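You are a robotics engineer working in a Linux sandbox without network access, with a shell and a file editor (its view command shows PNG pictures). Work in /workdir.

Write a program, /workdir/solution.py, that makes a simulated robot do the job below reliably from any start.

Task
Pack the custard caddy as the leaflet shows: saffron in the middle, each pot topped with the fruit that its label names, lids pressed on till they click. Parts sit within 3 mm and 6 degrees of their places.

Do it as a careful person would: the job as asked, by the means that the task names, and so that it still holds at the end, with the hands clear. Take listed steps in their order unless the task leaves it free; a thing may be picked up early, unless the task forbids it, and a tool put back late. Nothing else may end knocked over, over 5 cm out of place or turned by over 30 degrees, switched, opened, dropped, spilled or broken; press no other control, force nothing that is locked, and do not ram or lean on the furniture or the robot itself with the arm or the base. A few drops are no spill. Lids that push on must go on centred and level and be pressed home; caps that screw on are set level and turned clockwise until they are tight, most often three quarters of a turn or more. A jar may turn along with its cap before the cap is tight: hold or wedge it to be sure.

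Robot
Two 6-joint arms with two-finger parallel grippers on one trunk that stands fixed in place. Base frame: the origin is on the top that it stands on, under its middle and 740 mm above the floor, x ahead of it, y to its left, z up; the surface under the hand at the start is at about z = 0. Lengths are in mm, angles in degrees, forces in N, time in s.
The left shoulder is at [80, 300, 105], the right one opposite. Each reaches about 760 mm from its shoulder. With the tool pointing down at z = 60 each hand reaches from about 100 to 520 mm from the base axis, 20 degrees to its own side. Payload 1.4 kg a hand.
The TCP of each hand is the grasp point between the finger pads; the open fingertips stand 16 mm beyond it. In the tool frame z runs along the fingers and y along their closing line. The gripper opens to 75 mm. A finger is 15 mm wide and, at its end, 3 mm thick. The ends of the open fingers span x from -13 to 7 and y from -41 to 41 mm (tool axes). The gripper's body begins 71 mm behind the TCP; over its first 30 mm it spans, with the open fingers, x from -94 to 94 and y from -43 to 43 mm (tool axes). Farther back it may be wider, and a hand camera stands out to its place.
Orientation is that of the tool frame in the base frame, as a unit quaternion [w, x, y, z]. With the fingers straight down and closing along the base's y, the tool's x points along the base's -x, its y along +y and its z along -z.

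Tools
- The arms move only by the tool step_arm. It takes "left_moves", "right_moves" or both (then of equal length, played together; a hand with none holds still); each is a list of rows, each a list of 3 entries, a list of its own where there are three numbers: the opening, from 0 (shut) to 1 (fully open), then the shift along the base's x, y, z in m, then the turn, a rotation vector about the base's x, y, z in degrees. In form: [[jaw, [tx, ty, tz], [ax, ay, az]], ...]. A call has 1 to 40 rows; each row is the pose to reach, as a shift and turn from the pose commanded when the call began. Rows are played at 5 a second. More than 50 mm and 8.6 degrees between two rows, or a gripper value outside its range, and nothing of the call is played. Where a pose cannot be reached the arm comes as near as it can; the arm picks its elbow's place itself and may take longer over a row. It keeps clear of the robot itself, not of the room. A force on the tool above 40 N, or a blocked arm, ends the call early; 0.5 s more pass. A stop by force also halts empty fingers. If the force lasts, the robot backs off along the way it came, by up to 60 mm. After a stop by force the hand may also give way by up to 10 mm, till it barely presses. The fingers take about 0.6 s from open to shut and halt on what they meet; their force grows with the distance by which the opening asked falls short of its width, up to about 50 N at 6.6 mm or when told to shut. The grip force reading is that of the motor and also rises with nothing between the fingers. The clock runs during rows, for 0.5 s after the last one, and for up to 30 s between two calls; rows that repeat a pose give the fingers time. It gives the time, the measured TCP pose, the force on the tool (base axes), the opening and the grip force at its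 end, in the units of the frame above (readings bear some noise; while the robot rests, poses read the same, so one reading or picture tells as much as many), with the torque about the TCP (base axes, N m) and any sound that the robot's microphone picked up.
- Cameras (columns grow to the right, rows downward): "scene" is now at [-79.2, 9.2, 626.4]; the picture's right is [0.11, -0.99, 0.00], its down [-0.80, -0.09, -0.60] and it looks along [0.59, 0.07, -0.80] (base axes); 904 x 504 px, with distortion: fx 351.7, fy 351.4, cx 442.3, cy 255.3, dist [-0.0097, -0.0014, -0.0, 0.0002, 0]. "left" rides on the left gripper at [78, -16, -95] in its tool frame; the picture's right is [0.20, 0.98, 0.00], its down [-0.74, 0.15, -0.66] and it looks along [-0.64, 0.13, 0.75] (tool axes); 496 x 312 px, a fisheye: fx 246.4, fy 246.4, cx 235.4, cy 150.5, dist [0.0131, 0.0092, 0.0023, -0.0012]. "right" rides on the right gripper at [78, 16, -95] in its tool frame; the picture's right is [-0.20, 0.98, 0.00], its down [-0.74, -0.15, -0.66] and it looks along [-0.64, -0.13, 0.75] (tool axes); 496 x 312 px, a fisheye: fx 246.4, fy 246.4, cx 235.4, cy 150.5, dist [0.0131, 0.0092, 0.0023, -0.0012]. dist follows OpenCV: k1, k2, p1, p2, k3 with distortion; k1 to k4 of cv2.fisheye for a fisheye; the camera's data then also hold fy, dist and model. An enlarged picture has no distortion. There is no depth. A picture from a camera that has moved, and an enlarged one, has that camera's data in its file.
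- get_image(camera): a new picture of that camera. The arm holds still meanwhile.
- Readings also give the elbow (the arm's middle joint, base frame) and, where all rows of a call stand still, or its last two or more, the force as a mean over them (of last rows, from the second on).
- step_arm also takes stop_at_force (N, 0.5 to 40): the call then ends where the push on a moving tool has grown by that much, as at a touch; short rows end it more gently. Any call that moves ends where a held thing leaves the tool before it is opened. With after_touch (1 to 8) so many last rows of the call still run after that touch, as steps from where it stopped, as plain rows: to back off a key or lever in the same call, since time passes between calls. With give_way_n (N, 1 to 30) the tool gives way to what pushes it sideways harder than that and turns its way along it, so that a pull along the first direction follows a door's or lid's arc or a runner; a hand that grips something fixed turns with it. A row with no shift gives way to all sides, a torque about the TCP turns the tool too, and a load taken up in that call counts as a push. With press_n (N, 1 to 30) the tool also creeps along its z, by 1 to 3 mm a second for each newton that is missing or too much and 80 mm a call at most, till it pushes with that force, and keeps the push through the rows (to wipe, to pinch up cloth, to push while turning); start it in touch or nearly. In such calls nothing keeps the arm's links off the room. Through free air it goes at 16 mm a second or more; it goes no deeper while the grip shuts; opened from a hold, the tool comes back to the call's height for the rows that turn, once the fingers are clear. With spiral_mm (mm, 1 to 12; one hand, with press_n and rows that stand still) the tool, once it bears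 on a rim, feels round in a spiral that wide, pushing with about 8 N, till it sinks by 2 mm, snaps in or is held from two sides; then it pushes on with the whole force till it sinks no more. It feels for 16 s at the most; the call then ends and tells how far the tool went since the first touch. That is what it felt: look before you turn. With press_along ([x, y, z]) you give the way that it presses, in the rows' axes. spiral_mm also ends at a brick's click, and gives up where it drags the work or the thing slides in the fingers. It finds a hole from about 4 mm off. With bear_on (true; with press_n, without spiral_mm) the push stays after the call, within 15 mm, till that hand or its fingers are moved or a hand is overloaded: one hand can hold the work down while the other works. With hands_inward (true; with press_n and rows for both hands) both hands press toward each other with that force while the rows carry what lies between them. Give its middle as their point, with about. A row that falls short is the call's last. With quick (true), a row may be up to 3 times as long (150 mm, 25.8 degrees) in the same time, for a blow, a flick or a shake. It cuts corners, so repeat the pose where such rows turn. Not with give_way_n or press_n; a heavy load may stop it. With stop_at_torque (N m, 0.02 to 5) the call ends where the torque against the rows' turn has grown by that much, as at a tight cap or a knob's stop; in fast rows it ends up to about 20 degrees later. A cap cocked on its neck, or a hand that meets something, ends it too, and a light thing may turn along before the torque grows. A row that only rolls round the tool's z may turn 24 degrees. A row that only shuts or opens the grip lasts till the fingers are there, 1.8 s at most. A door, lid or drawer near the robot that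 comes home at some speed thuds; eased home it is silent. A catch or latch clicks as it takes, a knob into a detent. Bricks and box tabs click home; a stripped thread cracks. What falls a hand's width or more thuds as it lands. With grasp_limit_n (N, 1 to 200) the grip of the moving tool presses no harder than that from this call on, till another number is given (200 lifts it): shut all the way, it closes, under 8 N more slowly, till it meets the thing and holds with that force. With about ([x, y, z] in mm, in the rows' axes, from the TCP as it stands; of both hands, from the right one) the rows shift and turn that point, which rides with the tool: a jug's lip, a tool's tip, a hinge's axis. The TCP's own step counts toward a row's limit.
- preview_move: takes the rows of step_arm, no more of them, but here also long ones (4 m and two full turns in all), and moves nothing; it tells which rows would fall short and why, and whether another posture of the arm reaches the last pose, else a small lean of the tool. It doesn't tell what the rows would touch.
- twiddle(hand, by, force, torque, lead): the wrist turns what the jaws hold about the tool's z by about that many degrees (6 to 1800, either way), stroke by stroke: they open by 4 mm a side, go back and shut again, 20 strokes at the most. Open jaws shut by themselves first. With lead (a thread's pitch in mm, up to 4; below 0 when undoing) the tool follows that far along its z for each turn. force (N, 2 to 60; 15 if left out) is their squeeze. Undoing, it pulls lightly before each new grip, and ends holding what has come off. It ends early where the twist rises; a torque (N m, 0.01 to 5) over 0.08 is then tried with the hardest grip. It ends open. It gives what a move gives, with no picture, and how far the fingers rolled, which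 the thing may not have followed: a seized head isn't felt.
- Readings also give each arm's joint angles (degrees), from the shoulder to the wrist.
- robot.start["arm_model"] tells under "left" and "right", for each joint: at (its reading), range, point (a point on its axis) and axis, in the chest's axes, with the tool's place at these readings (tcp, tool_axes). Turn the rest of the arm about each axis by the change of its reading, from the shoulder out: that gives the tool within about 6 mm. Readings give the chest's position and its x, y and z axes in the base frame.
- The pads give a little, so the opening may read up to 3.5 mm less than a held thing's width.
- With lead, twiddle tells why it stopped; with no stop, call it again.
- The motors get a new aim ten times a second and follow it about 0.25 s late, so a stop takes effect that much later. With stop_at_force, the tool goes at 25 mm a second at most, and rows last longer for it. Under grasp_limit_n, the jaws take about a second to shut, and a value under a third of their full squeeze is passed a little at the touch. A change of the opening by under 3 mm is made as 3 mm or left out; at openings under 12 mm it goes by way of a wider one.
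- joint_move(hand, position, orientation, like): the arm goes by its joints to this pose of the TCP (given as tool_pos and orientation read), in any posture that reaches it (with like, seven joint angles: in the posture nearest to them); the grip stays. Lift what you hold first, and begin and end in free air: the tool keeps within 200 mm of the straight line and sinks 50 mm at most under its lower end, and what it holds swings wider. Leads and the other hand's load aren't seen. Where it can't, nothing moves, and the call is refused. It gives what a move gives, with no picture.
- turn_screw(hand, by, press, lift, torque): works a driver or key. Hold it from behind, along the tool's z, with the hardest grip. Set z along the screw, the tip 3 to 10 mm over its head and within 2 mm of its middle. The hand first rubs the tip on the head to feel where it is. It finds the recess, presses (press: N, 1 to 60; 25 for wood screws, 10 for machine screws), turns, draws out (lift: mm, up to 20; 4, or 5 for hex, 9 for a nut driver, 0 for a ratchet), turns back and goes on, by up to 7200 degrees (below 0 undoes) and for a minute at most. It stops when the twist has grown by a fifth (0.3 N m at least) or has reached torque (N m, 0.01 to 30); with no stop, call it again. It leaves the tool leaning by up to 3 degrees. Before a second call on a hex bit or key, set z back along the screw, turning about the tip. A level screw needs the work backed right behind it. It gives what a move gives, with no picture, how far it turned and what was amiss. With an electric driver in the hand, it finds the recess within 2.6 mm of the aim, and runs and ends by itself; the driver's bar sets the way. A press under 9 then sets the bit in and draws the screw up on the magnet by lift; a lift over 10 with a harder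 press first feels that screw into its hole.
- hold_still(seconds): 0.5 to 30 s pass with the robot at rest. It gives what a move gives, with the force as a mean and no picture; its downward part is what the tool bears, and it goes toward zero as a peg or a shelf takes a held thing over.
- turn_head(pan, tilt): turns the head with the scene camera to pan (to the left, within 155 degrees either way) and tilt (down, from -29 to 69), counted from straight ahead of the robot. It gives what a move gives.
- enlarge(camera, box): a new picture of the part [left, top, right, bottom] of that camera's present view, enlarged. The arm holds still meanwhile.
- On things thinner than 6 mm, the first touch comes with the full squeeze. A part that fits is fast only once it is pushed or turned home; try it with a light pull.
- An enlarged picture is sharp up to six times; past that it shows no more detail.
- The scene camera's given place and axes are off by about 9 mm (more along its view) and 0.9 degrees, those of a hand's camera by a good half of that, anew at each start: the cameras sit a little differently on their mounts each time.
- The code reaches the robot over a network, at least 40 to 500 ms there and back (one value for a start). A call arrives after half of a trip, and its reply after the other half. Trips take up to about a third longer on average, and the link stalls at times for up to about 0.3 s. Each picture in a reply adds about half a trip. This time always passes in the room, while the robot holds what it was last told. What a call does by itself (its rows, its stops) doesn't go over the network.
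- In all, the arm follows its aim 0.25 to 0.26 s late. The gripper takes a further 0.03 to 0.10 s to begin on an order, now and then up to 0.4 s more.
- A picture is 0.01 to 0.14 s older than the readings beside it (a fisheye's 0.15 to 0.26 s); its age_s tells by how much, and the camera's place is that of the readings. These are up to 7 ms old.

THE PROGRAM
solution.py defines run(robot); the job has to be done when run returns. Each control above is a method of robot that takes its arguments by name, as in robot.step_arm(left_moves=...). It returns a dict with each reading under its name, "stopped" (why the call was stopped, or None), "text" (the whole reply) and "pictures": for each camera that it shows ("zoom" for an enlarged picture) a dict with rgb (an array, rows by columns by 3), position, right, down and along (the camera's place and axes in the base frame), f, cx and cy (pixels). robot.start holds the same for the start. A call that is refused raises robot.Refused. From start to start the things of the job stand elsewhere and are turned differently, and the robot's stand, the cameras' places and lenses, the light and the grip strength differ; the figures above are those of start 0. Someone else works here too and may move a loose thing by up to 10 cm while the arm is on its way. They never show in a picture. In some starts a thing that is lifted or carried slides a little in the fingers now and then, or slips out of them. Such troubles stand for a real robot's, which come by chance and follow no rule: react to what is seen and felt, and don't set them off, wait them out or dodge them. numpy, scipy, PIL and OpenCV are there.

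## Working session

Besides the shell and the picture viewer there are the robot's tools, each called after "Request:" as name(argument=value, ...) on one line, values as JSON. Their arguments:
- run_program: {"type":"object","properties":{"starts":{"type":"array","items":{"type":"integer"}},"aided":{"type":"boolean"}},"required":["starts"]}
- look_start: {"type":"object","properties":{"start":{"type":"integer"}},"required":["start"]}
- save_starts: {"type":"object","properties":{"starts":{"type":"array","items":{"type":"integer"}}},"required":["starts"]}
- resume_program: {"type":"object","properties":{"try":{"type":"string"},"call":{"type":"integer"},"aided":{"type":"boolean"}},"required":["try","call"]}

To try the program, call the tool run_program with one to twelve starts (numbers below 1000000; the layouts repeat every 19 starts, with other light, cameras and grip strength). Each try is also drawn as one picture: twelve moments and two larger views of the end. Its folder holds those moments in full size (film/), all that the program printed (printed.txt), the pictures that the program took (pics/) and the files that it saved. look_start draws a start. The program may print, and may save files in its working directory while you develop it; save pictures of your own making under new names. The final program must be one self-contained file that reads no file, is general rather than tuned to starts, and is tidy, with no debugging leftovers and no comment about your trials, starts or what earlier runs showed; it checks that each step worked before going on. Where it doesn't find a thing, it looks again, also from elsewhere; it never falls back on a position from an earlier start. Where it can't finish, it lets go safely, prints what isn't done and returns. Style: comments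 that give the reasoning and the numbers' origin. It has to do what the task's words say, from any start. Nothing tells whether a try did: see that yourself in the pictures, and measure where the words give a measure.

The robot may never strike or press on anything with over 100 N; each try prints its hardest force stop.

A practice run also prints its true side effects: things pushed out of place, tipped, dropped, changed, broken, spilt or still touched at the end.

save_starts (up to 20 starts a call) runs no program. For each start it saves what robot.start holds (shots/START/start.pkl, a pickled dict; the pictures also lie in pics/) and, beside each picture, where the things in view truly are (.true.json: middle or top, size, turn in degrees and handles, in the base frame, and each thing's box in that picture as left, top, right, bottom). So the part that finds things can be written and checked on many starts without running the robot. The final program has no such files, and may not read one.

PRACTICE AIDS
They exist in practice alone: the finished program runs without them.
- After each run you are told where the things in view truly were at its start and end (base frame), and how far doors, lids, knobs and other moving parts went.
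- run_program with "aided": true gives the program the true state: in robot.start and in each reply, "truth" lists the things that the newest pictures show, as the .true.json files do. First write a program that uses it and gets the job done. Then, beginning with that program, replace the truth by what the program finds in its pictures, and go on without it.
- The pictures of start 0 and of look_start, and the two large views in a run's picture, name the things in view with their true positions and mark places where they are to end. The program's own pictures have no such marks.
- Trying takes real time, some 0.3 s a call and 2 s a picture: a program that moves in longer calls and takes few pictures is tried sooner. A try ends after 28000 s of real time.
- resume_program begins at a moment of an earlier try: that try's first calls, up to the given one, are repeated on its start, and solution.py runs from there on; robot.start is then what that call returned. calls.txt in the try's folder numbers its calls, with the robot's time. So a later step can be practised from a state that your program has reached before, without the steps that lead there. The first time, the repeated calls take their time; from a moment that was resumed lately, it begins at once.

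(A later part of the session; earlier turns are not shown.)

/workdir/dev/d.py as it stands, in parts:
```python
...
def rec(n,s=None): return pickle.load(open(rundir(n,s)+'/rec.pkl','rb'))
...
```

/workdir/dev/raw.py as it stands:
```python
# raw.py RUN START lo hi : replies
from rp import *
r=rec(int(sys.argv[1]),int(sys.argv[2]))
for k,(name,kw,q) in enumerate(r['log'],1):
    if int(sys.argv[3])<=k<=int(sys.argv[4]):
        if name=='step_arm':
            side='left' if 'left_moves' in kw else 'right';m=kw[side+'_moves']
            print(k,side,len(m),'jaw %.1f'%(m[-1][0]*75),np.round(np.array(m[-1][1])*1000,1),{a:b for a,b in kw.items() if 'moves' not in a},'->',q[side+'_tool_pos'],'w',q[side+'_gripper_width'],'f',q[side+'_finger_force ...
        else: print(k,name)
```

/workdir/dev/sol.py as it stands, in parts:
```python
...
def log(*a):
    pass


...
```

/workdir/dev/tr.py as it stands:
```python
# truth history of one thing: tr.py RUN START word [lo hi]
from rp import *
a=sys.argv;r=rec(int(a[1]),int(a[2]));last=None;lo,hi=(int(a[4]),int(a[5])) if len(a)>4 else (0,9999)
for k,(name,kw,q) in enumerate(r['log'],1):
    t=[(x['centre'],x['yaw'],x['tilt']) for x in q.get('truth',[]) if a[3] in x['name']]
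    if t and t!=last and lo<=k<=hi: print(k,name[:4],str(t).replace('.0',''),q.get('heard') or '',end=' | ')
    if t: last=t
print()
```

View /workdir/tmp/m0.png

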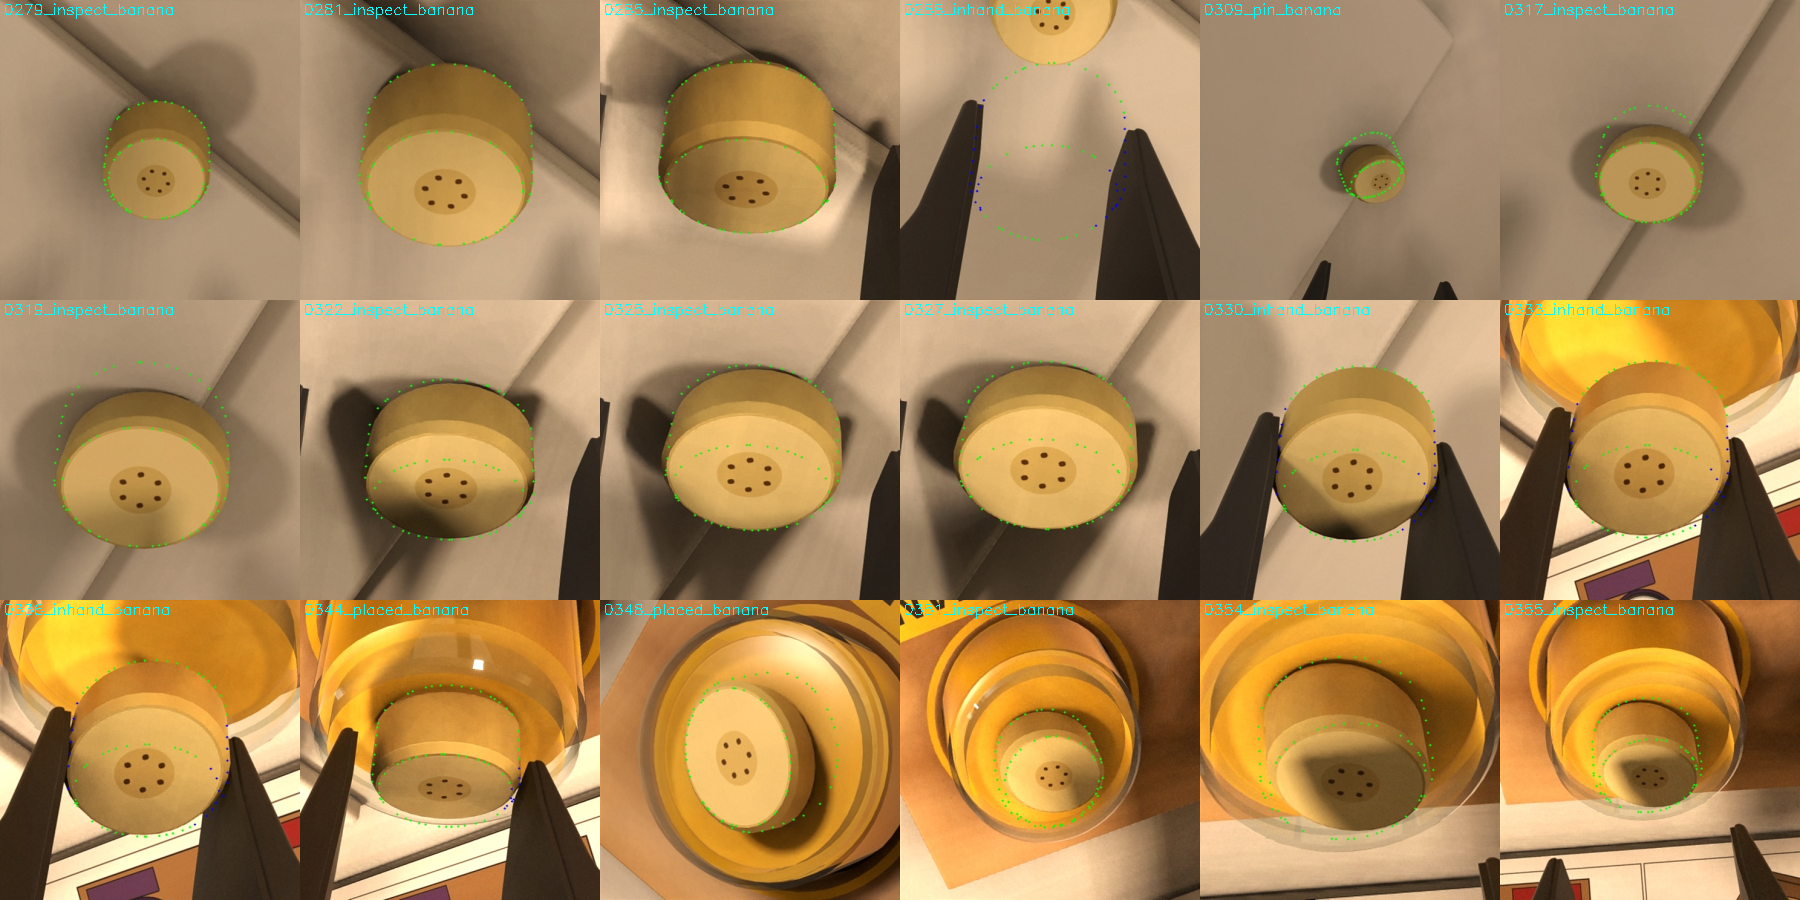

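```bash
cd /workdir/dev; cat > bg.py <<'E'
# all grips of one fruit: readings before/after
from rp import *
import os,re
name=sys.argv[1]
for n in range(int(sys.argv[2]),99):
  for d in sorted(glob.glob('/workdir/runs/%03d_start*'%n)):
    if not os.path.exists(d+'/rec.pkl') or not os.path.exists(d+'/trace.txt'): continue
    r=pickle.load(open(d+'/rec.pkl','rb'));log=r['log']
    if not log: continue
    off=next((p['n']-i-1 for i,l in enumerate(log) for p in l[2]['pictures'].values()),0);cur=None;out=[]
    for l in open(d+'/trace.txt'):
        w=l.split()
        if len(w)>2 and w[1]=='plan': cur=w[2]
        if len(w)>2 and w[1]=='gripped' and cur==name:
            k=int(w[0])-1-off;nm,kw,q=log[k];side='left' if 'left_moves' in kw else 'right';m=kw[side+'_moves']
            nx=next(x for x in log[k+1:] if x[0]=='step_arm')[2]
            out.append('%s%s:%.0f>%.0f L%s w%.1f f%.1f%s >w%.1f f%.1f'%(w[0],side[0],m[0][0]*75,m[-1][0]*75,kw.get('grasp_limit_n'),q[side+'_gripper_width'],q[side+'_finger_force'],'!' if q['stopped'] else '',nx[side+'_gripper_width'],nx[side+'_finger_force']))
    if out: print(n,d.split('start')[1],' | '.join(out[:4]))
E
python3 bg.py banana 24
```

```text
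25 0 310l:0>0 L3 w24.0 f3.8 >w24.0 f4.6 | 351r:0>0 L3 w26.0 f1.3 >w26.0 f2.1 | 386l:0>0 L3 w23.0 f6.5 >w23.0 f6.3 | 427l:0>0 L3 w24.8 f3.8 >w25.0 f3.1
25 13 338l:0>0 L3 w23.7 f4.4 >w23.7 f5.3
25 8 225l:0>0 L3 w24.2 f4.2 >w24.2 f4.2
27 2 278l:0>0 L3 w26.1 f2.3 >w26.1 f2.2
27 3 273l:0>0 L3 w24.6 f3.5 >w24.6 f4.3
27 4 203r:0>0 L3 w24.2 f4.9 >w24.2 f4.8 | 219r:0>0 L3 w24.2 f4.4 >w24.2 f4.8 | 251r:0>0 L3 w24.4 f4.1 >w24.4 f4.0
27 6 192l:0>0 L3 w26.1 f2.4 >w26.1 f1.7 | 211l:0>0 L3 w24.1 f4.7 >w24.1 f4.1
27 8 226l:0>0 L3 w24.2 f4.2 >w24.2 f3.9 | 267r:0>0 L3 w24.6 f3.5 >w24.6 f3.2 | 331r:0>0 L3 w37.8 f2.0 >w37.8 f1.7
29 0 364l:0>0 L3 w23.5 f6.5 >w23.5 f6.8
29 10 278l:0>0 L3 w24.0 f4.5 >w24.0 f4.6
29 11 252l:0>0 L3 w24.5 f4.1 >w24.5 f3.9
29 5 218l:0>0 L3 w23.6 f5.4 >w23.6 f5.2 | 244l:0>0 L3 w24.3 f4.5 >w24.3 f4.1
29 7 303r:0>0 L3 w24.7 f3.9 >w24.7 f3.6
29 9 350r:0>0 L3 w24.4 f3.6 >w24.4 f4.5
30 1 241r:49>0 L3 w25.9 f2.1 >w25.9 f2.0
30 12 284l:49>0 L3 w24.8 f3.9 >w24.8 f4.3
30 13 277l:49>0 L3 w25.3 f2.2 >w25.3 f2.6 | 301l:34>0 L3 w23.6 f5.2 >w23.7 f5.1
30 14 260r:49>0 L3 w25.6 f2.3 >w25.6 f2.6 | 277r:49>0 L3 w23.8 f4.9 >w23.8 f5.3 | 294r:34>0 L3 w23.8 f4.3 >w24.0 f3.9
30 15 310l:49>0 L3 w24.8 f3.5 >w24.8 f3.4
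30 16 325l:49>0 L3 w22.5 f21.0 >w22.3 f6.3 | 341r:49>0 L3 w22.5 f6.2 >w22.5 f6.6
30 17 315l:49>0 L3 w24.3 f3.7 >w24.3 f4.1
30 18 312l:49>0 L3 w24.3 f3.9 >w24.3 f4.1
30 24 285l:49>0 L3 w23.0 f6.4 >w23.0 f6.3
30 28 299r:49>0 L3 w26.1 f2.0 >w26.1 f2.4
30 4 270r:35>0 L3 w23.9 f5.0 >w23.9 f4.7
30 8 238l:49>0 L3 w24.2 f4.5 >w24.2 f4.5
31 205 276l:49>0 L3 w20.4 f8.7 >w33.2 f0.1 | 322l:49>0 L3 w22.8 f1.7 >w22.8 f2.2 | 371r:37>0 L3 w23.2 f5.0 >w0.4 f0.1
31 206 463l:49>0 L3 w23.0 f7.4 >w20.5 f6.7 | 557r:49>0 L3 w21.2 f4.4 >w33.2 f0.1
31 207 349l:49>0 L3 w25.8 f1.8 >w25.8 f1.7
31 208 363l:49>0 L3 w24.5 f3.2 >w24.5 f4.0 | 398l:49>0 L3 w23.6 f5.1 >w23.6 f4.4
31 209 407l:49>0 L3 w24.8 f3.4 >w24.8 f3.2
31 211 278l:49>0 L3 w24.1 f4.6 >w24.4 f5.2 | 311r:35>0 L3 w22.1 f6.4 >w22.1 f7.2 | 349r:37>0 L3 w21.8 f7.1 >w33.8 f0.1 | 377r:37>0 L3 w17.2 f0.5! >w34.0 f0.0
31 212 350l:49>0 L3 w24.7 f3.6 >w24.7 f4.3 | 381r:49>0 L3 w24.0 f4.1 >w24.0 f4.1 | 399r:34>0 L3 w25.5 f2.5 >w25.5 f2.0 | 427r:37>0 L3 w24.3 f4.1 >w24.3 f3.7
32 213 262r:49>24 L3 w24.4 f3.6 >w24.4 f3.6 | 280r:49>24 L3 w25.6 f1.9 >w25.6 f2.4
32 214 184l:49>24 L3 w25.7 f2.6 >w25.7 f2.1
32 215 284l:49>24 L3 w24.3 f3.8 >w24.3 f3.9 | 299l:49>24 L3 w25.4 f2.7 >w25.4 f2.2 | 339l:37>24 L3 w25.9 f2.0 >w25.9 f2.2
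32 216 265l:49>24 L3 w25.8 f2.4 >w25.8 f1.4
32 217 190l:49>24 L3 w24.1 f4.9! >w24.1 f5.0
32 218 270r:49>24 L3 w24.6 f1.7 >w25.1 f2.9 | 284r:34>24 L3 w24.0 f4.5! >w24.0 f4.1 | 309r:37>24 L3 w24.0 f4.1 >w24.0 f4.0
32 219 311l:49>24 L3 w23.0 f5.6! >w23.0 f5.7
32 220 244l:49>24 L3 w26.0 f2.3 >w26.0 f2.0
32 221 393l:49>24 L3 w25.8 f2.4 >w25.8 f2.5 | 412l:34>24 L3 w23.8 f4.4! >w23.8 f4.9
32 222 298l:49>24 L3 w25.8 f2.1 >w25.8 f2.2
32 223 261l:49>24 L3 w26.1 f1.6 >w26.1 f1.7 | 327l:49>24 L3 w27.5 f1.7 >w23.8 f3.2 | 403r:49>24 L3 w29.3 f7.3 >w29.3 f6.5
32 224 289l:49>24 L3 w24.4 f4.1 >w24.4 f4.0
33 224 547l:37>24 L3 w23.7 f0.1 >w23.7 f0.0
36 225 576l:49>24 L3 w24.8 f3.1 >w24.8 f3.0 | 591r:49>24 L3 w24.4 f3.5 >w24.4 f4.5
37 226 359l:49>24 L3 w24.2 f3.9 >w24.2 f4.1 | 388l:49>24 L3 w24.2 f3.9 >w24.2 f4.1
37 228 544l:49>24 L3 w24.1 f4.7! >w24.1 f4.9
37 229 319r:49>24 L3 w24.3 f3.4 >w24.3 f4.1 | 356r:49>24 L3 w25.8 f1.8 >w25.8 f1.9
37 230 349l:49>24 L3 w25.8 f1.6 >w25.8 f2.0 | 395r:49>24 L3 w24.0 f4.8! >w24.0 f5.2 | 409r:49>24 L3 w24.8 f3.5 >w24.8 f2.9 | 450r:49>24 L3 w24.6 f3.7 >w24.6 f3.5
37 231 392l:49>24 L3 w24.5 f3.4 >w24.5 f3.8
37 232 285l:49>24 L3 w26.1 f1.9 >w26.1 f1.9 | 305r:49>24 L3 w24.4 f4.1 >w24.4 f4.0
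37 233 363l:49>24 L3 w23.6 f5.7! >w23.6 f6.0 | 397r:49>24 L3 w23.8 f5.4! >w23.8 f5.3
37 234 792l:49>24 L3 w24.9 f3.2 >w24.9 f3.3 | 810l:49>24 L3 w24.6 f3.7 >w24.6 f3.4 | 850l:49>24 L3 w24.4 f3.7 >w24.4 f4.1
37 235 381l:49>24 L3 w24.6 f4.2 >w24.6 f3.5
38 236 211l:49>24 L3 w26.2 f2.4 >w26.2 f2.3
39 237 295r:49>24 L3 w24.8 f3.3 >w24.8 f3.0
39 238 268l:49>24 L3 w25.8 f2.0 >w25.8 f2.1
39 239 239l:49>24 L3 w24.0 f4.6! >w24.0 f5.4
39 240 291l:49>24 L3 w24.2 f4.2! >w24.2 f4.6 | 309l:34>24 L3 w23.8 f4.4! >w23.8 f4.8
39 241 280l:49>24 L3 w23.2 f5.9! >w23.2 f6.6
39 242 294l:49>24 L3 w25.8 f2.1 >w25.8 f2.1 | 315r:49>24 L3 w23.8 f4.6! >w23.8 f4.9
39 243 297l:49>24 L3 w23.8 f4.6! >w23.8 f5.1
39 244 352l:49>24 L3 w24.6 f3.6 >w24.6 f3.6 | 369r:49>24 L3 w24.9 f2.8 >w24.9 f3.7
39 245 286l:49>24 L3 w23.7 f0.4! >w23.7 f0.2 | 328l:49>24 L3 w24.6 f3.8 >w24.6 f4.0 | 527l:49>24 L3 w24.9 f0.0 >w24.9 f0.5
39 246 448l:49>24 L3 w24.3 f4.2 >w24.3 f3.7 | 503r:49>24 L3 w25.8 f2.3 >w25.8 f2.4 | 559r:49>24 L3 w23.9 f4.5! >w23.9 f5.2 | 611r:49>24 L3 w24.7 f2.9 >w24.7 f3.8
39 247 316l:49>24 L3 w25.8 f2.4 >w25.8 f2.5
39 248 245r:49>24 L3 w25.7 f1.7 >w25.7 f1.8
```

```bash
cd /workdir; cat > solution.py <<'E'
def run(robot):
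    def jaw(side,vals,**o):
        r=robot.step_arm(**{side+'_moves':[[v/75,[0,0,0],[0,0,0]] for v in vals]},**o)
        return r[side+'_gripper_width'],r[side+'_finger_force'],r['t'],bool(r['stopped'])
    def trial(side,name,pre,vals,lim,n):
        out=[]
        for _ in range(n):
            t0=jaw(side,[pre]*2,grasp_limit_n=lim)[2];w,f,t,s=jaw(side,vals);out.append('%.1f/%.1f%s'%(w,f,'!'*s))
        print(side,name,pre,vals,'L',lim,'dt %.1f'%(t-t0),' '.join(out))
    trial('right','air',49,[49,24,24,24],3,14)
    trial('right','air',49,[49,24,24,24],200,8)
    trial('right','air',31,[31,25,25,25],3,10)
    trial('right','air',31,[28,28,25,25],200,8)
    trial('right','air',31,[28,28,25,25],3,8)
    trial('left','ban',37,[37,26,26,26],3,12)
    trial('left','ban',31,[31,25,25,25],3,14)
    trial('left','ban',31,[28,28,25,25],3,14)
    trial('left','ban',37,[37,0,0,0],1,14)
    trial('left','ban',31,[28,28,25,25],200,14)
    trial('left','ban',37,[37,24,24,24],3,6)
E
```

```text
(no output)
```

Request:
resume_program(try="039_start245", call=285)

```text
start 245: the program ran to its end; ended at 811 s after 244 calls; force stops 0; side effects: fc banana broken; fc banana is still touched; picture: runs/040_start245/film.png
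truly, at the start (base frame, mm): custard caddy middle [317.0, 0.0, 15.0], turned -90.0 degrees; saffron tin middle [214.0, 129.0, 25.0], turned 175.0 degrees; custard pot middle [483.0, 284.0, 27.0], turned -61.0 degrees; custard pot middle [268.0, 271.0, 37.0], turned 90.0 degrees; custard pot middle [355.0, 416.0, 34.0], turned 64.0 degrees; custard pot middle [361.0, 320.0, 37.0], turned 13.0 degrees; ripe strawberry middle [164.0, -107.0, 14.0], turned 43.0 degrees; seedless grape middle [221.0, -129.0, 11.0], turned -79.0 degrees; apple piece middle [171.0, -162.0, 11.0], turned 165.0 degrees; banana slice middle [265.0, 400.0, 18.0], turned -91.0 degrees; dome lid middle [268.0, -271.0, 32.0], turned 90.0 degrees; dome lid middle [285.0, -399.0, 32.0], turned -61.0 degrees; dome lid middle [368.0, -271.0, 32.0], turned 90.0 degrees; dome lid middle [371.0, -160.0, 32.0], turned -90.0 degrees; pot board middle [318.0, 275.0, 5.0], turned -90.0 degrees; lid board middle [318.0, -275.0, 5.0], turned -90.0 degrees
truly, at the end (base frame, mm): custard caddy middle [318.0, 0.0, 15.0], turned -90.0 degrees; saffron tin middle [321.0, 0.0, 31.0], turned -119.0 degrees; custard pot middle [270.0, 50.0, 38.0], turned -130.0 degrees; custard pot middle [269.0, -50.0, 38.0], turned -29.0 degrees; custard pot middle [369.0, 50.0, 38.0], turned -69.0 degrees; custard pot middle [369.0, -50.0, 38.0], turned -51.0 degrees; ripe strawberry middle [270.0, 48.0, 69.0], turned -83.0 degrees; seedless grape middle [221.0, -129.0, 11.0], turned -79.0 degrees; apple piece middle [369.0, 50.0, 66.0], turned -90.0 degrees; banana slice middle [264.0, 400.0, 18.0], turned -92.0 degrees; dome lid middle [268.0, -271.0, 32.0], turned 90.0 degrees; dome lid middle [285.0, -399.0, 32.0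], turned -61.0 degrees; dome lid middle [368.0, -271.0, 32.0], turned 90.0 degrees; dome lid middle [371.0, -160.0, 32.0], turned -90.0 degrees; pot board middle [318.0, 275.0, 5.0], turned -90.0 degrees; lemon wedge middle [318.0, 182.0, 20.0], turned 175.0 degrees
right air 49 [49, 24, 24, 24] L 3 dt 2.8 22.8/0.0 24.9/0.0 23.7/0.1 23.7/0.1 23.7/0.1 24.9/0.0 23.7/0.1 23.7/0.1 24.9/0.1 24.9/0.2 24.0/0.1 24.0/0.1 24.0/0.0 24.0/0.1
right air 49 [49, 24, 24, 24] L 200 dt 1.6 24.0/0.0 24.0/0.1 24.0/0.0 24.0/0.1 24.0/0.1 24.0/0.2 24.0/0.1 24.0/0.1
right air 31 [31, 25, 25, 25] L 3 dt 1.6 24.9/0.0 24.0/0.0 24.0/0.0 24.9/0.0 24.0/0.0 24.9/0.0 24.0/0.1 24.0/0.0 24.0/0.1 24.0/0.1
right air 31 [28, 28, 25, 25] L 200 dt 1.4 24.9/0.1 24.9/0.1 24.9/0.1 24.9/0.1 24.9/0.1 24.9/0.0 24.9/0.1 24.9/0.1
right air 31 [28, 28, 25, 25] L 3 dt 1.4 24.0/0.0 24.0/0.1 24.0/0.1 24.0/0.0 24.0/0.1 24.0/0.1 24.0/0.0 24.0/0.1
left ban 37 [37, 26, 26, 26] L 3 dt 2.0 26.4/1.5 26.1/0.0! 24.3/0.2 24.3/0.6 24.6/0.8 26.4/0.2 24.6/0.6 26.7/0.0 26.7/0.1 26.7/0.0 26.7/0.0 24.6/0.6
left ban 31 [31, 25, 25, 25] L 3 dt 1.6 24.0/0.8 24.9/0.5 24.9/0.0 24.3/1.0 24.3/0.4 24.3/0.8 24.6/0.4 24.6/0.5 24.0/1.5 24.9/0.3 24.0/0.9 24.3/0.6 24.3/0.7 24.6/0.7
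left ban 31 [28, 28, 25, 25] L 3 dt 1.4 23.7/0.9 24.0/0.7 24.0/1.3 24.3/0.9 24.3/0.8 24.6/0.3 24.6/0.6 24.0/1.8 24.0/0.5 24.3/0.9 25.2/0.1 24.3/0.8 24.6/0.7 23.7/1.4
left ban 37 [37, 0, 0, 0] L 1 dt 2.1 24.0/1.1 24.0/1.1 24.3/0.7 21.9/2.8 21.0/3.7 24.3/0.6 21.9/2.9 24.0/1.3 24.3/1.4 24.3/1.0 24.6/1.1 21.0/5.2 24.0/1.0 24.0/1.1
left ban 31 [28, 28, 25, 25] L 200 dt 1.4 25.2/0.3 25.2/0.3 25.2/0.2 25.2/0.2 25.2/0.0 25.2/0.0 25.2/0.2 25.2/0.0 25.2/0.1 25.2/0.0 25.2/0.1 25.2/0.0 25.2/0.0 25.2/0.0
left ban 37 [37, 24, 24, 24] L 3 dt 2.0 24.3/0.1 24.3/0.0 24.3/0.1 22.5/1.2 24.9/0.0 23.7/0.2
```

```bash
cd /workdir; cat > tmp/jawexp.py <<'E'
def run(robot):
    def jaw(side,vals,**o):
        r=robot.step_arm(**{side+'_moves':[[v/75,[0,0,0],[0,0,0]] for v in vals]},**o)
        return r[side+'_gripper_width'],r[side+'_finger_force'],r['t'],bool(r['stopped'])
    def trial(side,pre,vals,lim,n):
        out=[]
        for _ in range(n):
            t0=jaw(side,[pre]*2,grasp_limit_n=lim)[2];w,f,t,s=jaw(side,vals);out.append('%.1f/%.1f%s'%(w,f,'!'*s))
            if f<0.6*(27.2-w) and f<1: break
        print(side,pre,vals,'L',lim,'dt %.1f'%(t-t0),' '.join(out));return len(out)==n
    for t in TRIALS:
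        if not trial(SIDE,*t): break
SIDE='left'
E
(cat tmp/jawexp.py; echo "TRIALS=[(33,[30,30,27,27],200,10),(32,[29,29,26,26],200,25),(31,[28,28,25,25],200,25),(30,[27,27,24,24],200,25),(37,[25,25],200,25)]") > solution.py
```

```text
(no output)
```

Request:
resume_program(try="039_start245", call=285)

```text
start 245: the program ran to its end; ended at 445 s after 8 calls; force stops 0; side effects: fc banana broken; picture: runs/041_start245/film.png
truly, at the start (base frame, mm): custard caddy middle [317.0, 0.0, 15.0], turned -90.0 degrees; saffron tin middle [214.0, 129.0, 25.0], turned 175.0 degrees; custard pot middle [483.0, 284.0, 27.0], turned -61.0 degrees; custard pot middle [268.0, 271.0, 37.0], turned 90.0 degrees; custard pot middle [355.0, 416.0, 34.0], turned 64.0 degrees; custard pot middle [361.0, 320.0, 37.0], turned 13.0 degrees; ripe strawberry middle [164.0, -107.0, 14.0], turned 43.0 degrees; seedless grape middle [221.0, -129.0, 11.0], turned -79.0 degrees; apple piece middle [171.0, -162.0, 11.0], turned 165.0 degrees; banana slice middle [265.0, 400.0, 18.0], turned -91.0 degrees; dome lid middle [268.0, -271.0, 32.0], turned 90.0 degrees; dome lid middle [285.0, -399.0, 32.0], turned -61.0 degrees; dome lid middle [368.0, -271.0, 32.0], turned 90.0 degrees; dome lid middle [371.0, -160.0, 32.0], turned -90.0 degrees; pot board middle [318.0, 275.0, 5.0], turned -90.0 degrees; lid board middle [318.0, -275.0, 5.0], turned -90.0 degrees
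truly, at the end (base frame, mm): custard caddy middle [318.0, 0.0, 15.0], turned -90.0 degrees; saffron tin middle [321.0, 0.0, 31.0], turned -119.0 degrees; custard pot middle [270.0, 50.0, 38.0], turned -130.0 degrees; custard pot middle [269.0, -50.0, 38.0], turned -29.0 degrees; custard pot middle [369.0, 50.0, 38.0], turned -69.0 degrees; custard pot middle [369.0, -50.0, 38.0], turned -51.0 degrees; ripe strawberry middle [270.0, 48.0, 69.0], turned -83.0 degrees; seedless grape middle [221.0, -129.0, 11.0], turned -79.0 degrees; apple piece middle [369.0, 50.0, 66.0], turned -90.0 degrees; banana slice middle [264.0, 400.0, 18.0], turned -89.0 degrees; dome lid middle [268.0, -271.0, 32.0], turned 90.0 degrees; dome lid middle [285.0, -399.0, 32.0], turned -61.0 degrees; dome lid middle [368.0, -271.0, 32.0], turned 90.0 degrees; dome lid middle [371.0, -160.0, 32.0], turned -90.0 degrees; pot board middle [318.0, 275.0, 5.0], turned -90.0 degrees; lemon wedge middle [318.0, 182.0, 20.0], turned 175.0 degrees
left 33 [30, 30, 27, 27] L 200 dt 1.4 25.5/2.3! 27.0/1.2! 27.0/1.3! 26.7/0.0!
```

```bash
cd /workdir; (cat tmp/jawexp.py; echo "TRIALS=[(37,[0,0],1,25),(37,[0,0],2,25),(37,[0,0],3,25)]") > solution.py
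```

```text
(no output)
```

Request:
resume_program(try="039_start245", call=285)

```text
start 245: the program ran to its end; ended at 567 s after 92 calls; force stops 0; side effects: fc banana is still touched; picture: runs/042_start245/film.png
truly, at the start (base frame, mm): custard caddy middle [317.0, 0.0, 15.0], turned -90.0 degrees; saffron tin middle [214.0, 129.0, 25.0], turned 175.0 degrees; custard pot middle [483.0, 284.0, 27.0], turned -61.0 degrees; custard pot middle [268.0, 271.0, 37.0], turned 90.0 degrees; custard pot middle [355.0, 416.0, 34.0], turned 64.0 degrees; custard pot middle [361.0, 320.0, 37.0], turned 13.0 degrees; ripe strawberry middle [164.0, -107.0, 14.0], turned 43.0 degrees; seedless grape middle [221.0, -129.0, 11.0], turned -79.0 degrees; apple piece middle [171.0, -162.0, 11.0], turned 165.0 degrees; banana slice middle [265.0, 400.0, 18.0], turned -91.0 degrees; dome lid middle [268.0, -271.0, 32.0], turned 90.0 degrees; dome lid middle [285.0, -399.0, 32.0], turned -61.0 degrees; dome lid middle [368.0, -271.0, 32.0], turned 90.0 degrees; dome lid middle [371.0, -160.0, 32.0], turned -90.0 degrees; pot board middle [318.0, 275.0, 5.0], turned -90.0 degrees; lid board middle [318.0, -275.0, 5.0], turned -90.0 degrees
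truly, at the end (base frame, mm): custard caddy middle [318.0, 0.0, 15.0], turned -90.0 degrees; saffron tin middle [321.0, 0.0, 31.0], turned -119.0 degrees; custard pot middle [270.0, 50.0, 38.0], turned -130.0 degrees; custard pot middle [269.0, -50.0, 38.0], turned -29.0 degrees; custard pot middle [369.0, 50.0, 38.0], turned -69.0 degrees; custard pot middle [369.0, -50.0, 38.0], turned -51.0 degrees; ripe strawberry middle [270.0, 48.0, 69.0], turned -83.0 degrees; seedless grape middle [221.0, -129.0, 11.0], turned -79.0 degrees; apple piece middle [369.0, 50.0, 66.0], turned -90.0 degrees; banana slice middle [265.0, 401.0, 18.0], turned -88.0 degrees; dome lid middle [268.0, -271.0, 32.0], turned 90.0 degrees; dome lid middle [285.0, -399.0, 32.0], turned -61.0 degrees; dome lid middle [368.0, -271.0, 32.0], turned 90.0 degrees; dome lid middle [371.0, -160.0, 32.0], turned -90.0 degrees; pot board middle [318.0, 275.0, 5.0], turned -90.0 degrees; lemon wedge middle [318.0, 182.0, 20.0], turned 175.0 degrees
left 37 [0, 0] L 1 dt 1.6 26.4/1.3 27.6/0.3 27.0/1.4 27.9/0.6 27.3/0.8 27.3/0.5 24.3/4.6 27.3/1.3 27.6/0.5 26.7/1.7 27.0/0.8 27.3/0.8 27.3/1.1 27.6/0.9 26.7/1.1 27.0/1.8 24.3/5.4 27.3/1.8 24.3/5.6 27.3/0.8 27.6/0.1 27.6/0.3 27.0/1.0 27.3/1.2 27.3/1.0
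left 37 [0, 0] L 2 dt 2.1 23.4/5.3 25.2/3.3 23.4/5.5 26.7/0.9 27.0/1.2 26.4/1.5 26.7/1.2 24.6/4.0 27.0/1.2 25.2/14.1 24.6/4.0 24.9/3.0 24.6/11.1 27.0/1.8 25.8/1.1 27.0/1.3 23.4/6.4 24.3/5.0 23.1/5.6 24.9/2.8 22.5/0.7
```

```bash
cd /workdir; cat > solution.py <<'E'
def run(robot):
    side='left'
    def jaw(vals,**o):
        r=robot.step_arm(**{side+'_moves':[[v/75,[0,0,0],[0,0,0]] for v in vals]},**o)
        return '%.1f/%.1f%s'%(r[side+'_gripper_width'],r[side+'_finger_force'],'!'*bool(r['stopped']))
    for lims in ((1,2,2),(1,3,3),(1,1,1)):
        out=[]
        for _ in range(16):
            jaw([37]*2);out.append('>'.join(jaw([0,0],grasp_limit_n=l) for l in lims))
        print(lims,' | '.join(out))
    side='right';print(jaw([0]*6,grasp_limit_n=200))
E
```

```text
(no output)
```

Request:
resume_program(try="039_start245", call=285)

```text
start 245: the program ran to its end; ended at 698 s after 193 calls; force stops 0; side effects: fc banana broken; fc banana is still touched; picture: runs/043_start245/film.png
truly, at the start (base frame, mm): custard caddy middle [317.0, 0.0, 15.0], turned -90.0 degrees; saffron tin middle [214.0, 129.0, 25.0], turned 175.0 degrees; custard pot middle [483.0, 284.0, 27.0], turned -61.0 degrees; custard pot middle [268.0, 271.0, 37.0], turned 90.0 degrees; custard pot middle [355.0, 416.0, 34.0], turned 64.0 degrees; custard pot middle [361.0, 320.0, 37.0], turned 13.0 degrees; ripe strawberry middle [164.0, -107.0, 14.0], turned 43.0 degrees; seedless grape middle [221.0, -129.0, 11.0], turned -79.0 degrees; apple piece middle [171.0, -162.0, 11.0], turned 165.0 degrees; banana slice middle [265.0, 400.0, 18.0], turned -91.0 degrees; dome lid middle [268.0, -271.0, 32.0], turned 90.0 degrees; dome lid middle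 [285.0, -399.0, 32.0], turned -61.0 degrees; dome lid middle [368.0, -271.0, 32.0], turned 90.0 degrees; dome lid middle [371.0, -160.0, 32.0], turned -90.0 degrees; pot board middle [318.0, 275.0, 5.0], turned -90.0 degrees; lid board middle [318.0, -275.0, 5.0], turned -90.0 degrees
truly, at the end (base frame, mm): custard caddy middle [318.0, 0.0, 15.0], turned -90.0 degrees; saffron tin middle [321.0, 0.0, 31.0], turned -119.0 degrees; custard pot middle [270.0, 50.0, 38.0], turned -130.0 degrees; custard pot middle [269.0, -50.0, 38.0], turned -29.0 degrees; custard pot middle [369.0, 50.0, 38.0], turned -69.0 degrees; custard pot middle [369.0, -50.0, 38.0], turned -51.0 degrees; ripe strawberry middle [270.0, 48.0, 69.0], turned -83.0 degrees; seedless grape middle [221.0, -129.0, 11.0], turned -79.0 degrees; apple piece middle [369.0, 50.0, 66.0], turned -90.0 degrees; banana slice middle [265.0, 399.0, 18.0], turned -93.0 degrees; dome lid middle [268.0, -271.0, 32.0], turned 90.0 degrees; dome lid middle [285.0, -399.0, 32.0], turned -61.0 degrees; dome lid middle [368.0, -271.0, 32.0], turned 90.0 degrees; dome lid middle [371.0, -160.0, 32.0], turned -90.0 degrees; pot board middle [318.0, 275.0, 5.0], turned -90.0 degrees; lemon wedge middle [318.0, 182.0, 20.0], turned 175.0 degrees
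(1, 2, 2) 26.4/1.3>26.4/1.8>26.4/1.4 | 26.7/1.3>26.7/1.6>26.7/1.5 | 27.0/1.6>21.3/16.9>20.7/5.8 | 24.0/1.6>20.1/16.5>20.1/6.0 | 24.3/0.3>20.4/4.8>20.4/5.0 | 20.4/4.7>20.4/4.5>20.4/4.9 | 20.7/5.3>20.4/4.6>20.4/5.0 | 23.7/0.7>20.1/5.8>20.1/6.2 | 22.5/1.4>22.5/1.8>22.5/2.1 | 23.7/1.1>18.9/4.7>19.2/6.0 | 21.6/2.0>21.6/1.7>21.6/2.1 | 21.9/1.7>21.9/1.7>21.9/1.8 | 22.2/1.2>22.2/1.7>22.2/1.0 | 21.6/1.0>21.6/1.9>21.6/2.0 | 19.2/2.2>18.6/6.0>18.6/5.5 | 21.0/1.2>21.0/2.1>21.0/2.1
(1, 3, 3) 21.3/1.9>17.1/17.4>17.4/7.4 | 21.6/0.8>15.6/16.6>16.8/6.6 | 17.1/5.3>17.1/5.0>17.1/5.5 | 18.0/3.4>18.0/4.0>18.0/3.1 | 16.8/16.3>16.8/5.9>16.8/6.2 | 17.4/4.6>17.4/4.7>17.4/4.8 | 19.8/1.5>18.0/4.0>18.0/3.9 | 16.8/0.8>16.8/6.2>16.8/6.9 | 16.8/12.7>16.8/7.0>16.8/6.3 | 19.2/1.9>19.2/2.0>19.2/2.0 | 18.0/4.5>18.0/3.5>18.0/4.1 | 18.6/2.4>18.6/2.8>18.6/2.1 | 17.1/7.4>16.5/5.5>16.5/5.8 | 16.5/6.6>16.8/5.5>16.8/6.2 | 18.9/1.3>16.5/6.8>16.5/6.5 | 18.6/1.6>15.9/5.9>16.5/6.1
(1, 1, 1) 19.5/1.5>19.5/0.1>19.5/0.3 | 18.0/2.4>18.0/2.3>18.0/2.4 | 18.3/2.3>18.3/2.6>18.3/1.8 | 19.5/0.8>19.5/0.2>19.5/1.2 | 18.6/1.4>18.6/1.7>18.6/1.1 | 18.9/1.2>18.9/1.3>18.9/1.5 | 18.3/2.0>18.3/2.0>18.3/1.6 | 18.6/1.2>18.6/1.2>18.6/1.4 | 18.0/2.4>18.0/2.6>18.0/2.1 | 19.2/0.6>19.2/0.8>19.2/0.9 | 19.2/0.8>19.2/0.7>19.2/1.3 | 19.5/0.7>19.5/1.1>19.5/0.8 | 18.9/2.0>18.9/2.1>18.9/1.4 | 18.3/1.9>18.3/2.0>18.3/1.8 | 18.6/1.6>18.6/1.5>18.6/1.9 | 18.0/1.9>18.0/2.5>18.0/2.0
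0.0/40.1
```

```bash
cd /workdir; awk '/plan banana banana/{f=1} f' runs/039_start248/trace.txt | grep -v ' caddy caddy' | cut -c1-200 | head -24; cd dev; python3 raw.py 39 248 244 256; python3 tr.py 39 248 banana 240 300
```

```text
236 plan banana banana cost 10.2 right final (True, True, 0) lean 8 at [252.  20.  13.]
238 inspect banana sc 0.63 sh 1.00 d [-1.2 -0.6  0.8] [7.6 8.  4.1] tilt 29
240 inspect banana sc 0.84 sh 1.00 d [-0.1 -1.   1.1] [-2.6 -0.6 -0.3] tilt 27
244 inspect banana sc 0.69 sh 1.00 d [ 0.1 -0.8  0.4] [-0.4 -0.1 -0.1] tilt 26
244 before grip [ 0.6 -0.  -1.1] [-0.1 -0.1  0.1] F [0.5, 0.1, 0.9] w 49.3   
245 gripped w 25.7 f 1.7
247 in hand banana sc 0.72 sh 0.63 d [-0.2  0.6  0.4] [2.1 0.2 0.1] tilt 28 (0.72 0.70)
248 slip banana at [ 378. -144.  103.]: stopped in row 17 (right hand): the held thing left the tool; the commanded pose is now the measured one
248 TROUBLE the banana slipped in the fingers
263 survey cad[334,-114,14] str[163,-194,15] gra[178,-263,11] lem[334,68,20] lid[315,-590,26] lid[407,-513,31] lid[279,-438,31] lid[390,-431,31]
266 search 
270 search 
270 fallen banana [ 355. -125.   63.] t68 0.70 0.77 0.95 TRUE off [-11.  -2.  19.] t123
278 pinpoint banana [ 355. -126.   63.] t68 -> t58 value 0.60 TRUE off [-1.  1.  2.] t123
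281 placed apple sc 0.86 sh 1.00 d [ 0.6  0.3 -0. ] [-0.   1.8 -0.3] tilt 2 (0.86 0.86) TRUE tilt 0 z [55.0, 77.0] local [-50.   49.5  66. ] yaw 0 seen [-50.2  50.7  65.9] yaw -0
281 plan strawberry strawberry cost 6.6 right final (True, False, 0) lean 15 at [ 163. -194.   15.]
283 inspect strawberry sc 0.75 sh 1.00 d [ 0.2  0.3 -0. ] [ 0.   0.  -1.6] tilt 0
285 inspect strawberry sc 0.82 sh 1.00 d [-0.7 -0.1 -0.1] [ 0.   0.  -0.2] tilt 0
289 inspect strawberry sc 0.80 sh 1.00 d [-0.8 -0.4 -0.4] [0.  0.  1.3] tilt 0
289 before grip [-0.2 -0.7 -1. ] [ 0.1  0.1 -0. ] F [-0.2, -0.2, 0.2] w 50.4   
290 gripped w 29.1 f 3.9
292 in hand strawberry sc 0.84 sh 0.60 d [ 0.1  0.7 -0. ] [ 0.   0.  -0.2] tilt 0 (0.84 0.84)
295 in hand strawberry sc 0.90 sh 0.60 d [-0.6 -0.3 -0. ] [ 0.  -0.  -0.8] tilt 0 (0.90 0.89)
298 in hand strawberry sc 0.92 sh 0.59 d [-0.7 -0.3 -0. ] [ 0.  -0.  -0.5] tilt 0 (0.92 0.93)
244 enlarge
245 right 4 jaw 24.0 [1.2 0.7 2.1] {'grasp_limit_n': 3} -> [230.6, 28.7, 28.3] w 25.7 f 1.7 F [0.0, -1.2, 0.2]  
246 right 8 jaw 24.0 [ 1.   0.6 44.2] {} -> [231.3, 29.6, 67.4] w 25.7 f 1.8 F [0.1, 1.2, -0.8]  
247 enlarge
248 right 20 jaw 24.0 [ 134.1 -182.7   25.5] {} -> [356.9, -133.0, 114.3] w 24.7 f 0.0 F [-0.9, -0.4, 0.7]  stopped in row 17 (right hand): the held thing left the tool; the comm
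249 right 5 jaw 24.0 [ 0.4  0.  20.6] {} -> [357.1, -132.9, 132.5] w 24.7 f 0.0 F [0.3, 0.9, 0.1]  
250 right 13 jaw 24.0 [  25.8 -125.5  -92.6] {} -> [384.2, -258.8, 46.2] w 24.7 f 0.0 F [0.1, 0.1, 0.0]  
251 right 6 jaw 24.0 [ -0.    0.1 -26.1] {} -> [384.2, -258.4, 28.9] w 24.4 f 0.1 F [-0.9, 0.0, 10.1]  
252 right 4 jaw 33.5 [1.6 1.  3.5] {} -> [387.0, -257.6, 28.8] w 33.4 f 0.1 F [0.6, -0.1, 4.1]  
253 right 8 jaw 33.5 [ 1.4 -0.1 43.9] {} -> [386.6, -256.7, 61.2] w 33.5 f 0.1 F [-0.3, 0.3, -0.5]  
254 right 21 jaw 33.5 [-129.7 -114.5  270.4] {} -> [257.1, -372.5, 334.1] w 33.5 f 0.0 F [0.0, 1.2, -0.5]  
255 enlarge
256 enlarge
245 step [([236, 34, 13], 10, 28)]  | 246 step [([236, 35, 52], 10, 28)]  | 248 step [([350, -111, 44], 97, 123)]  | 
```

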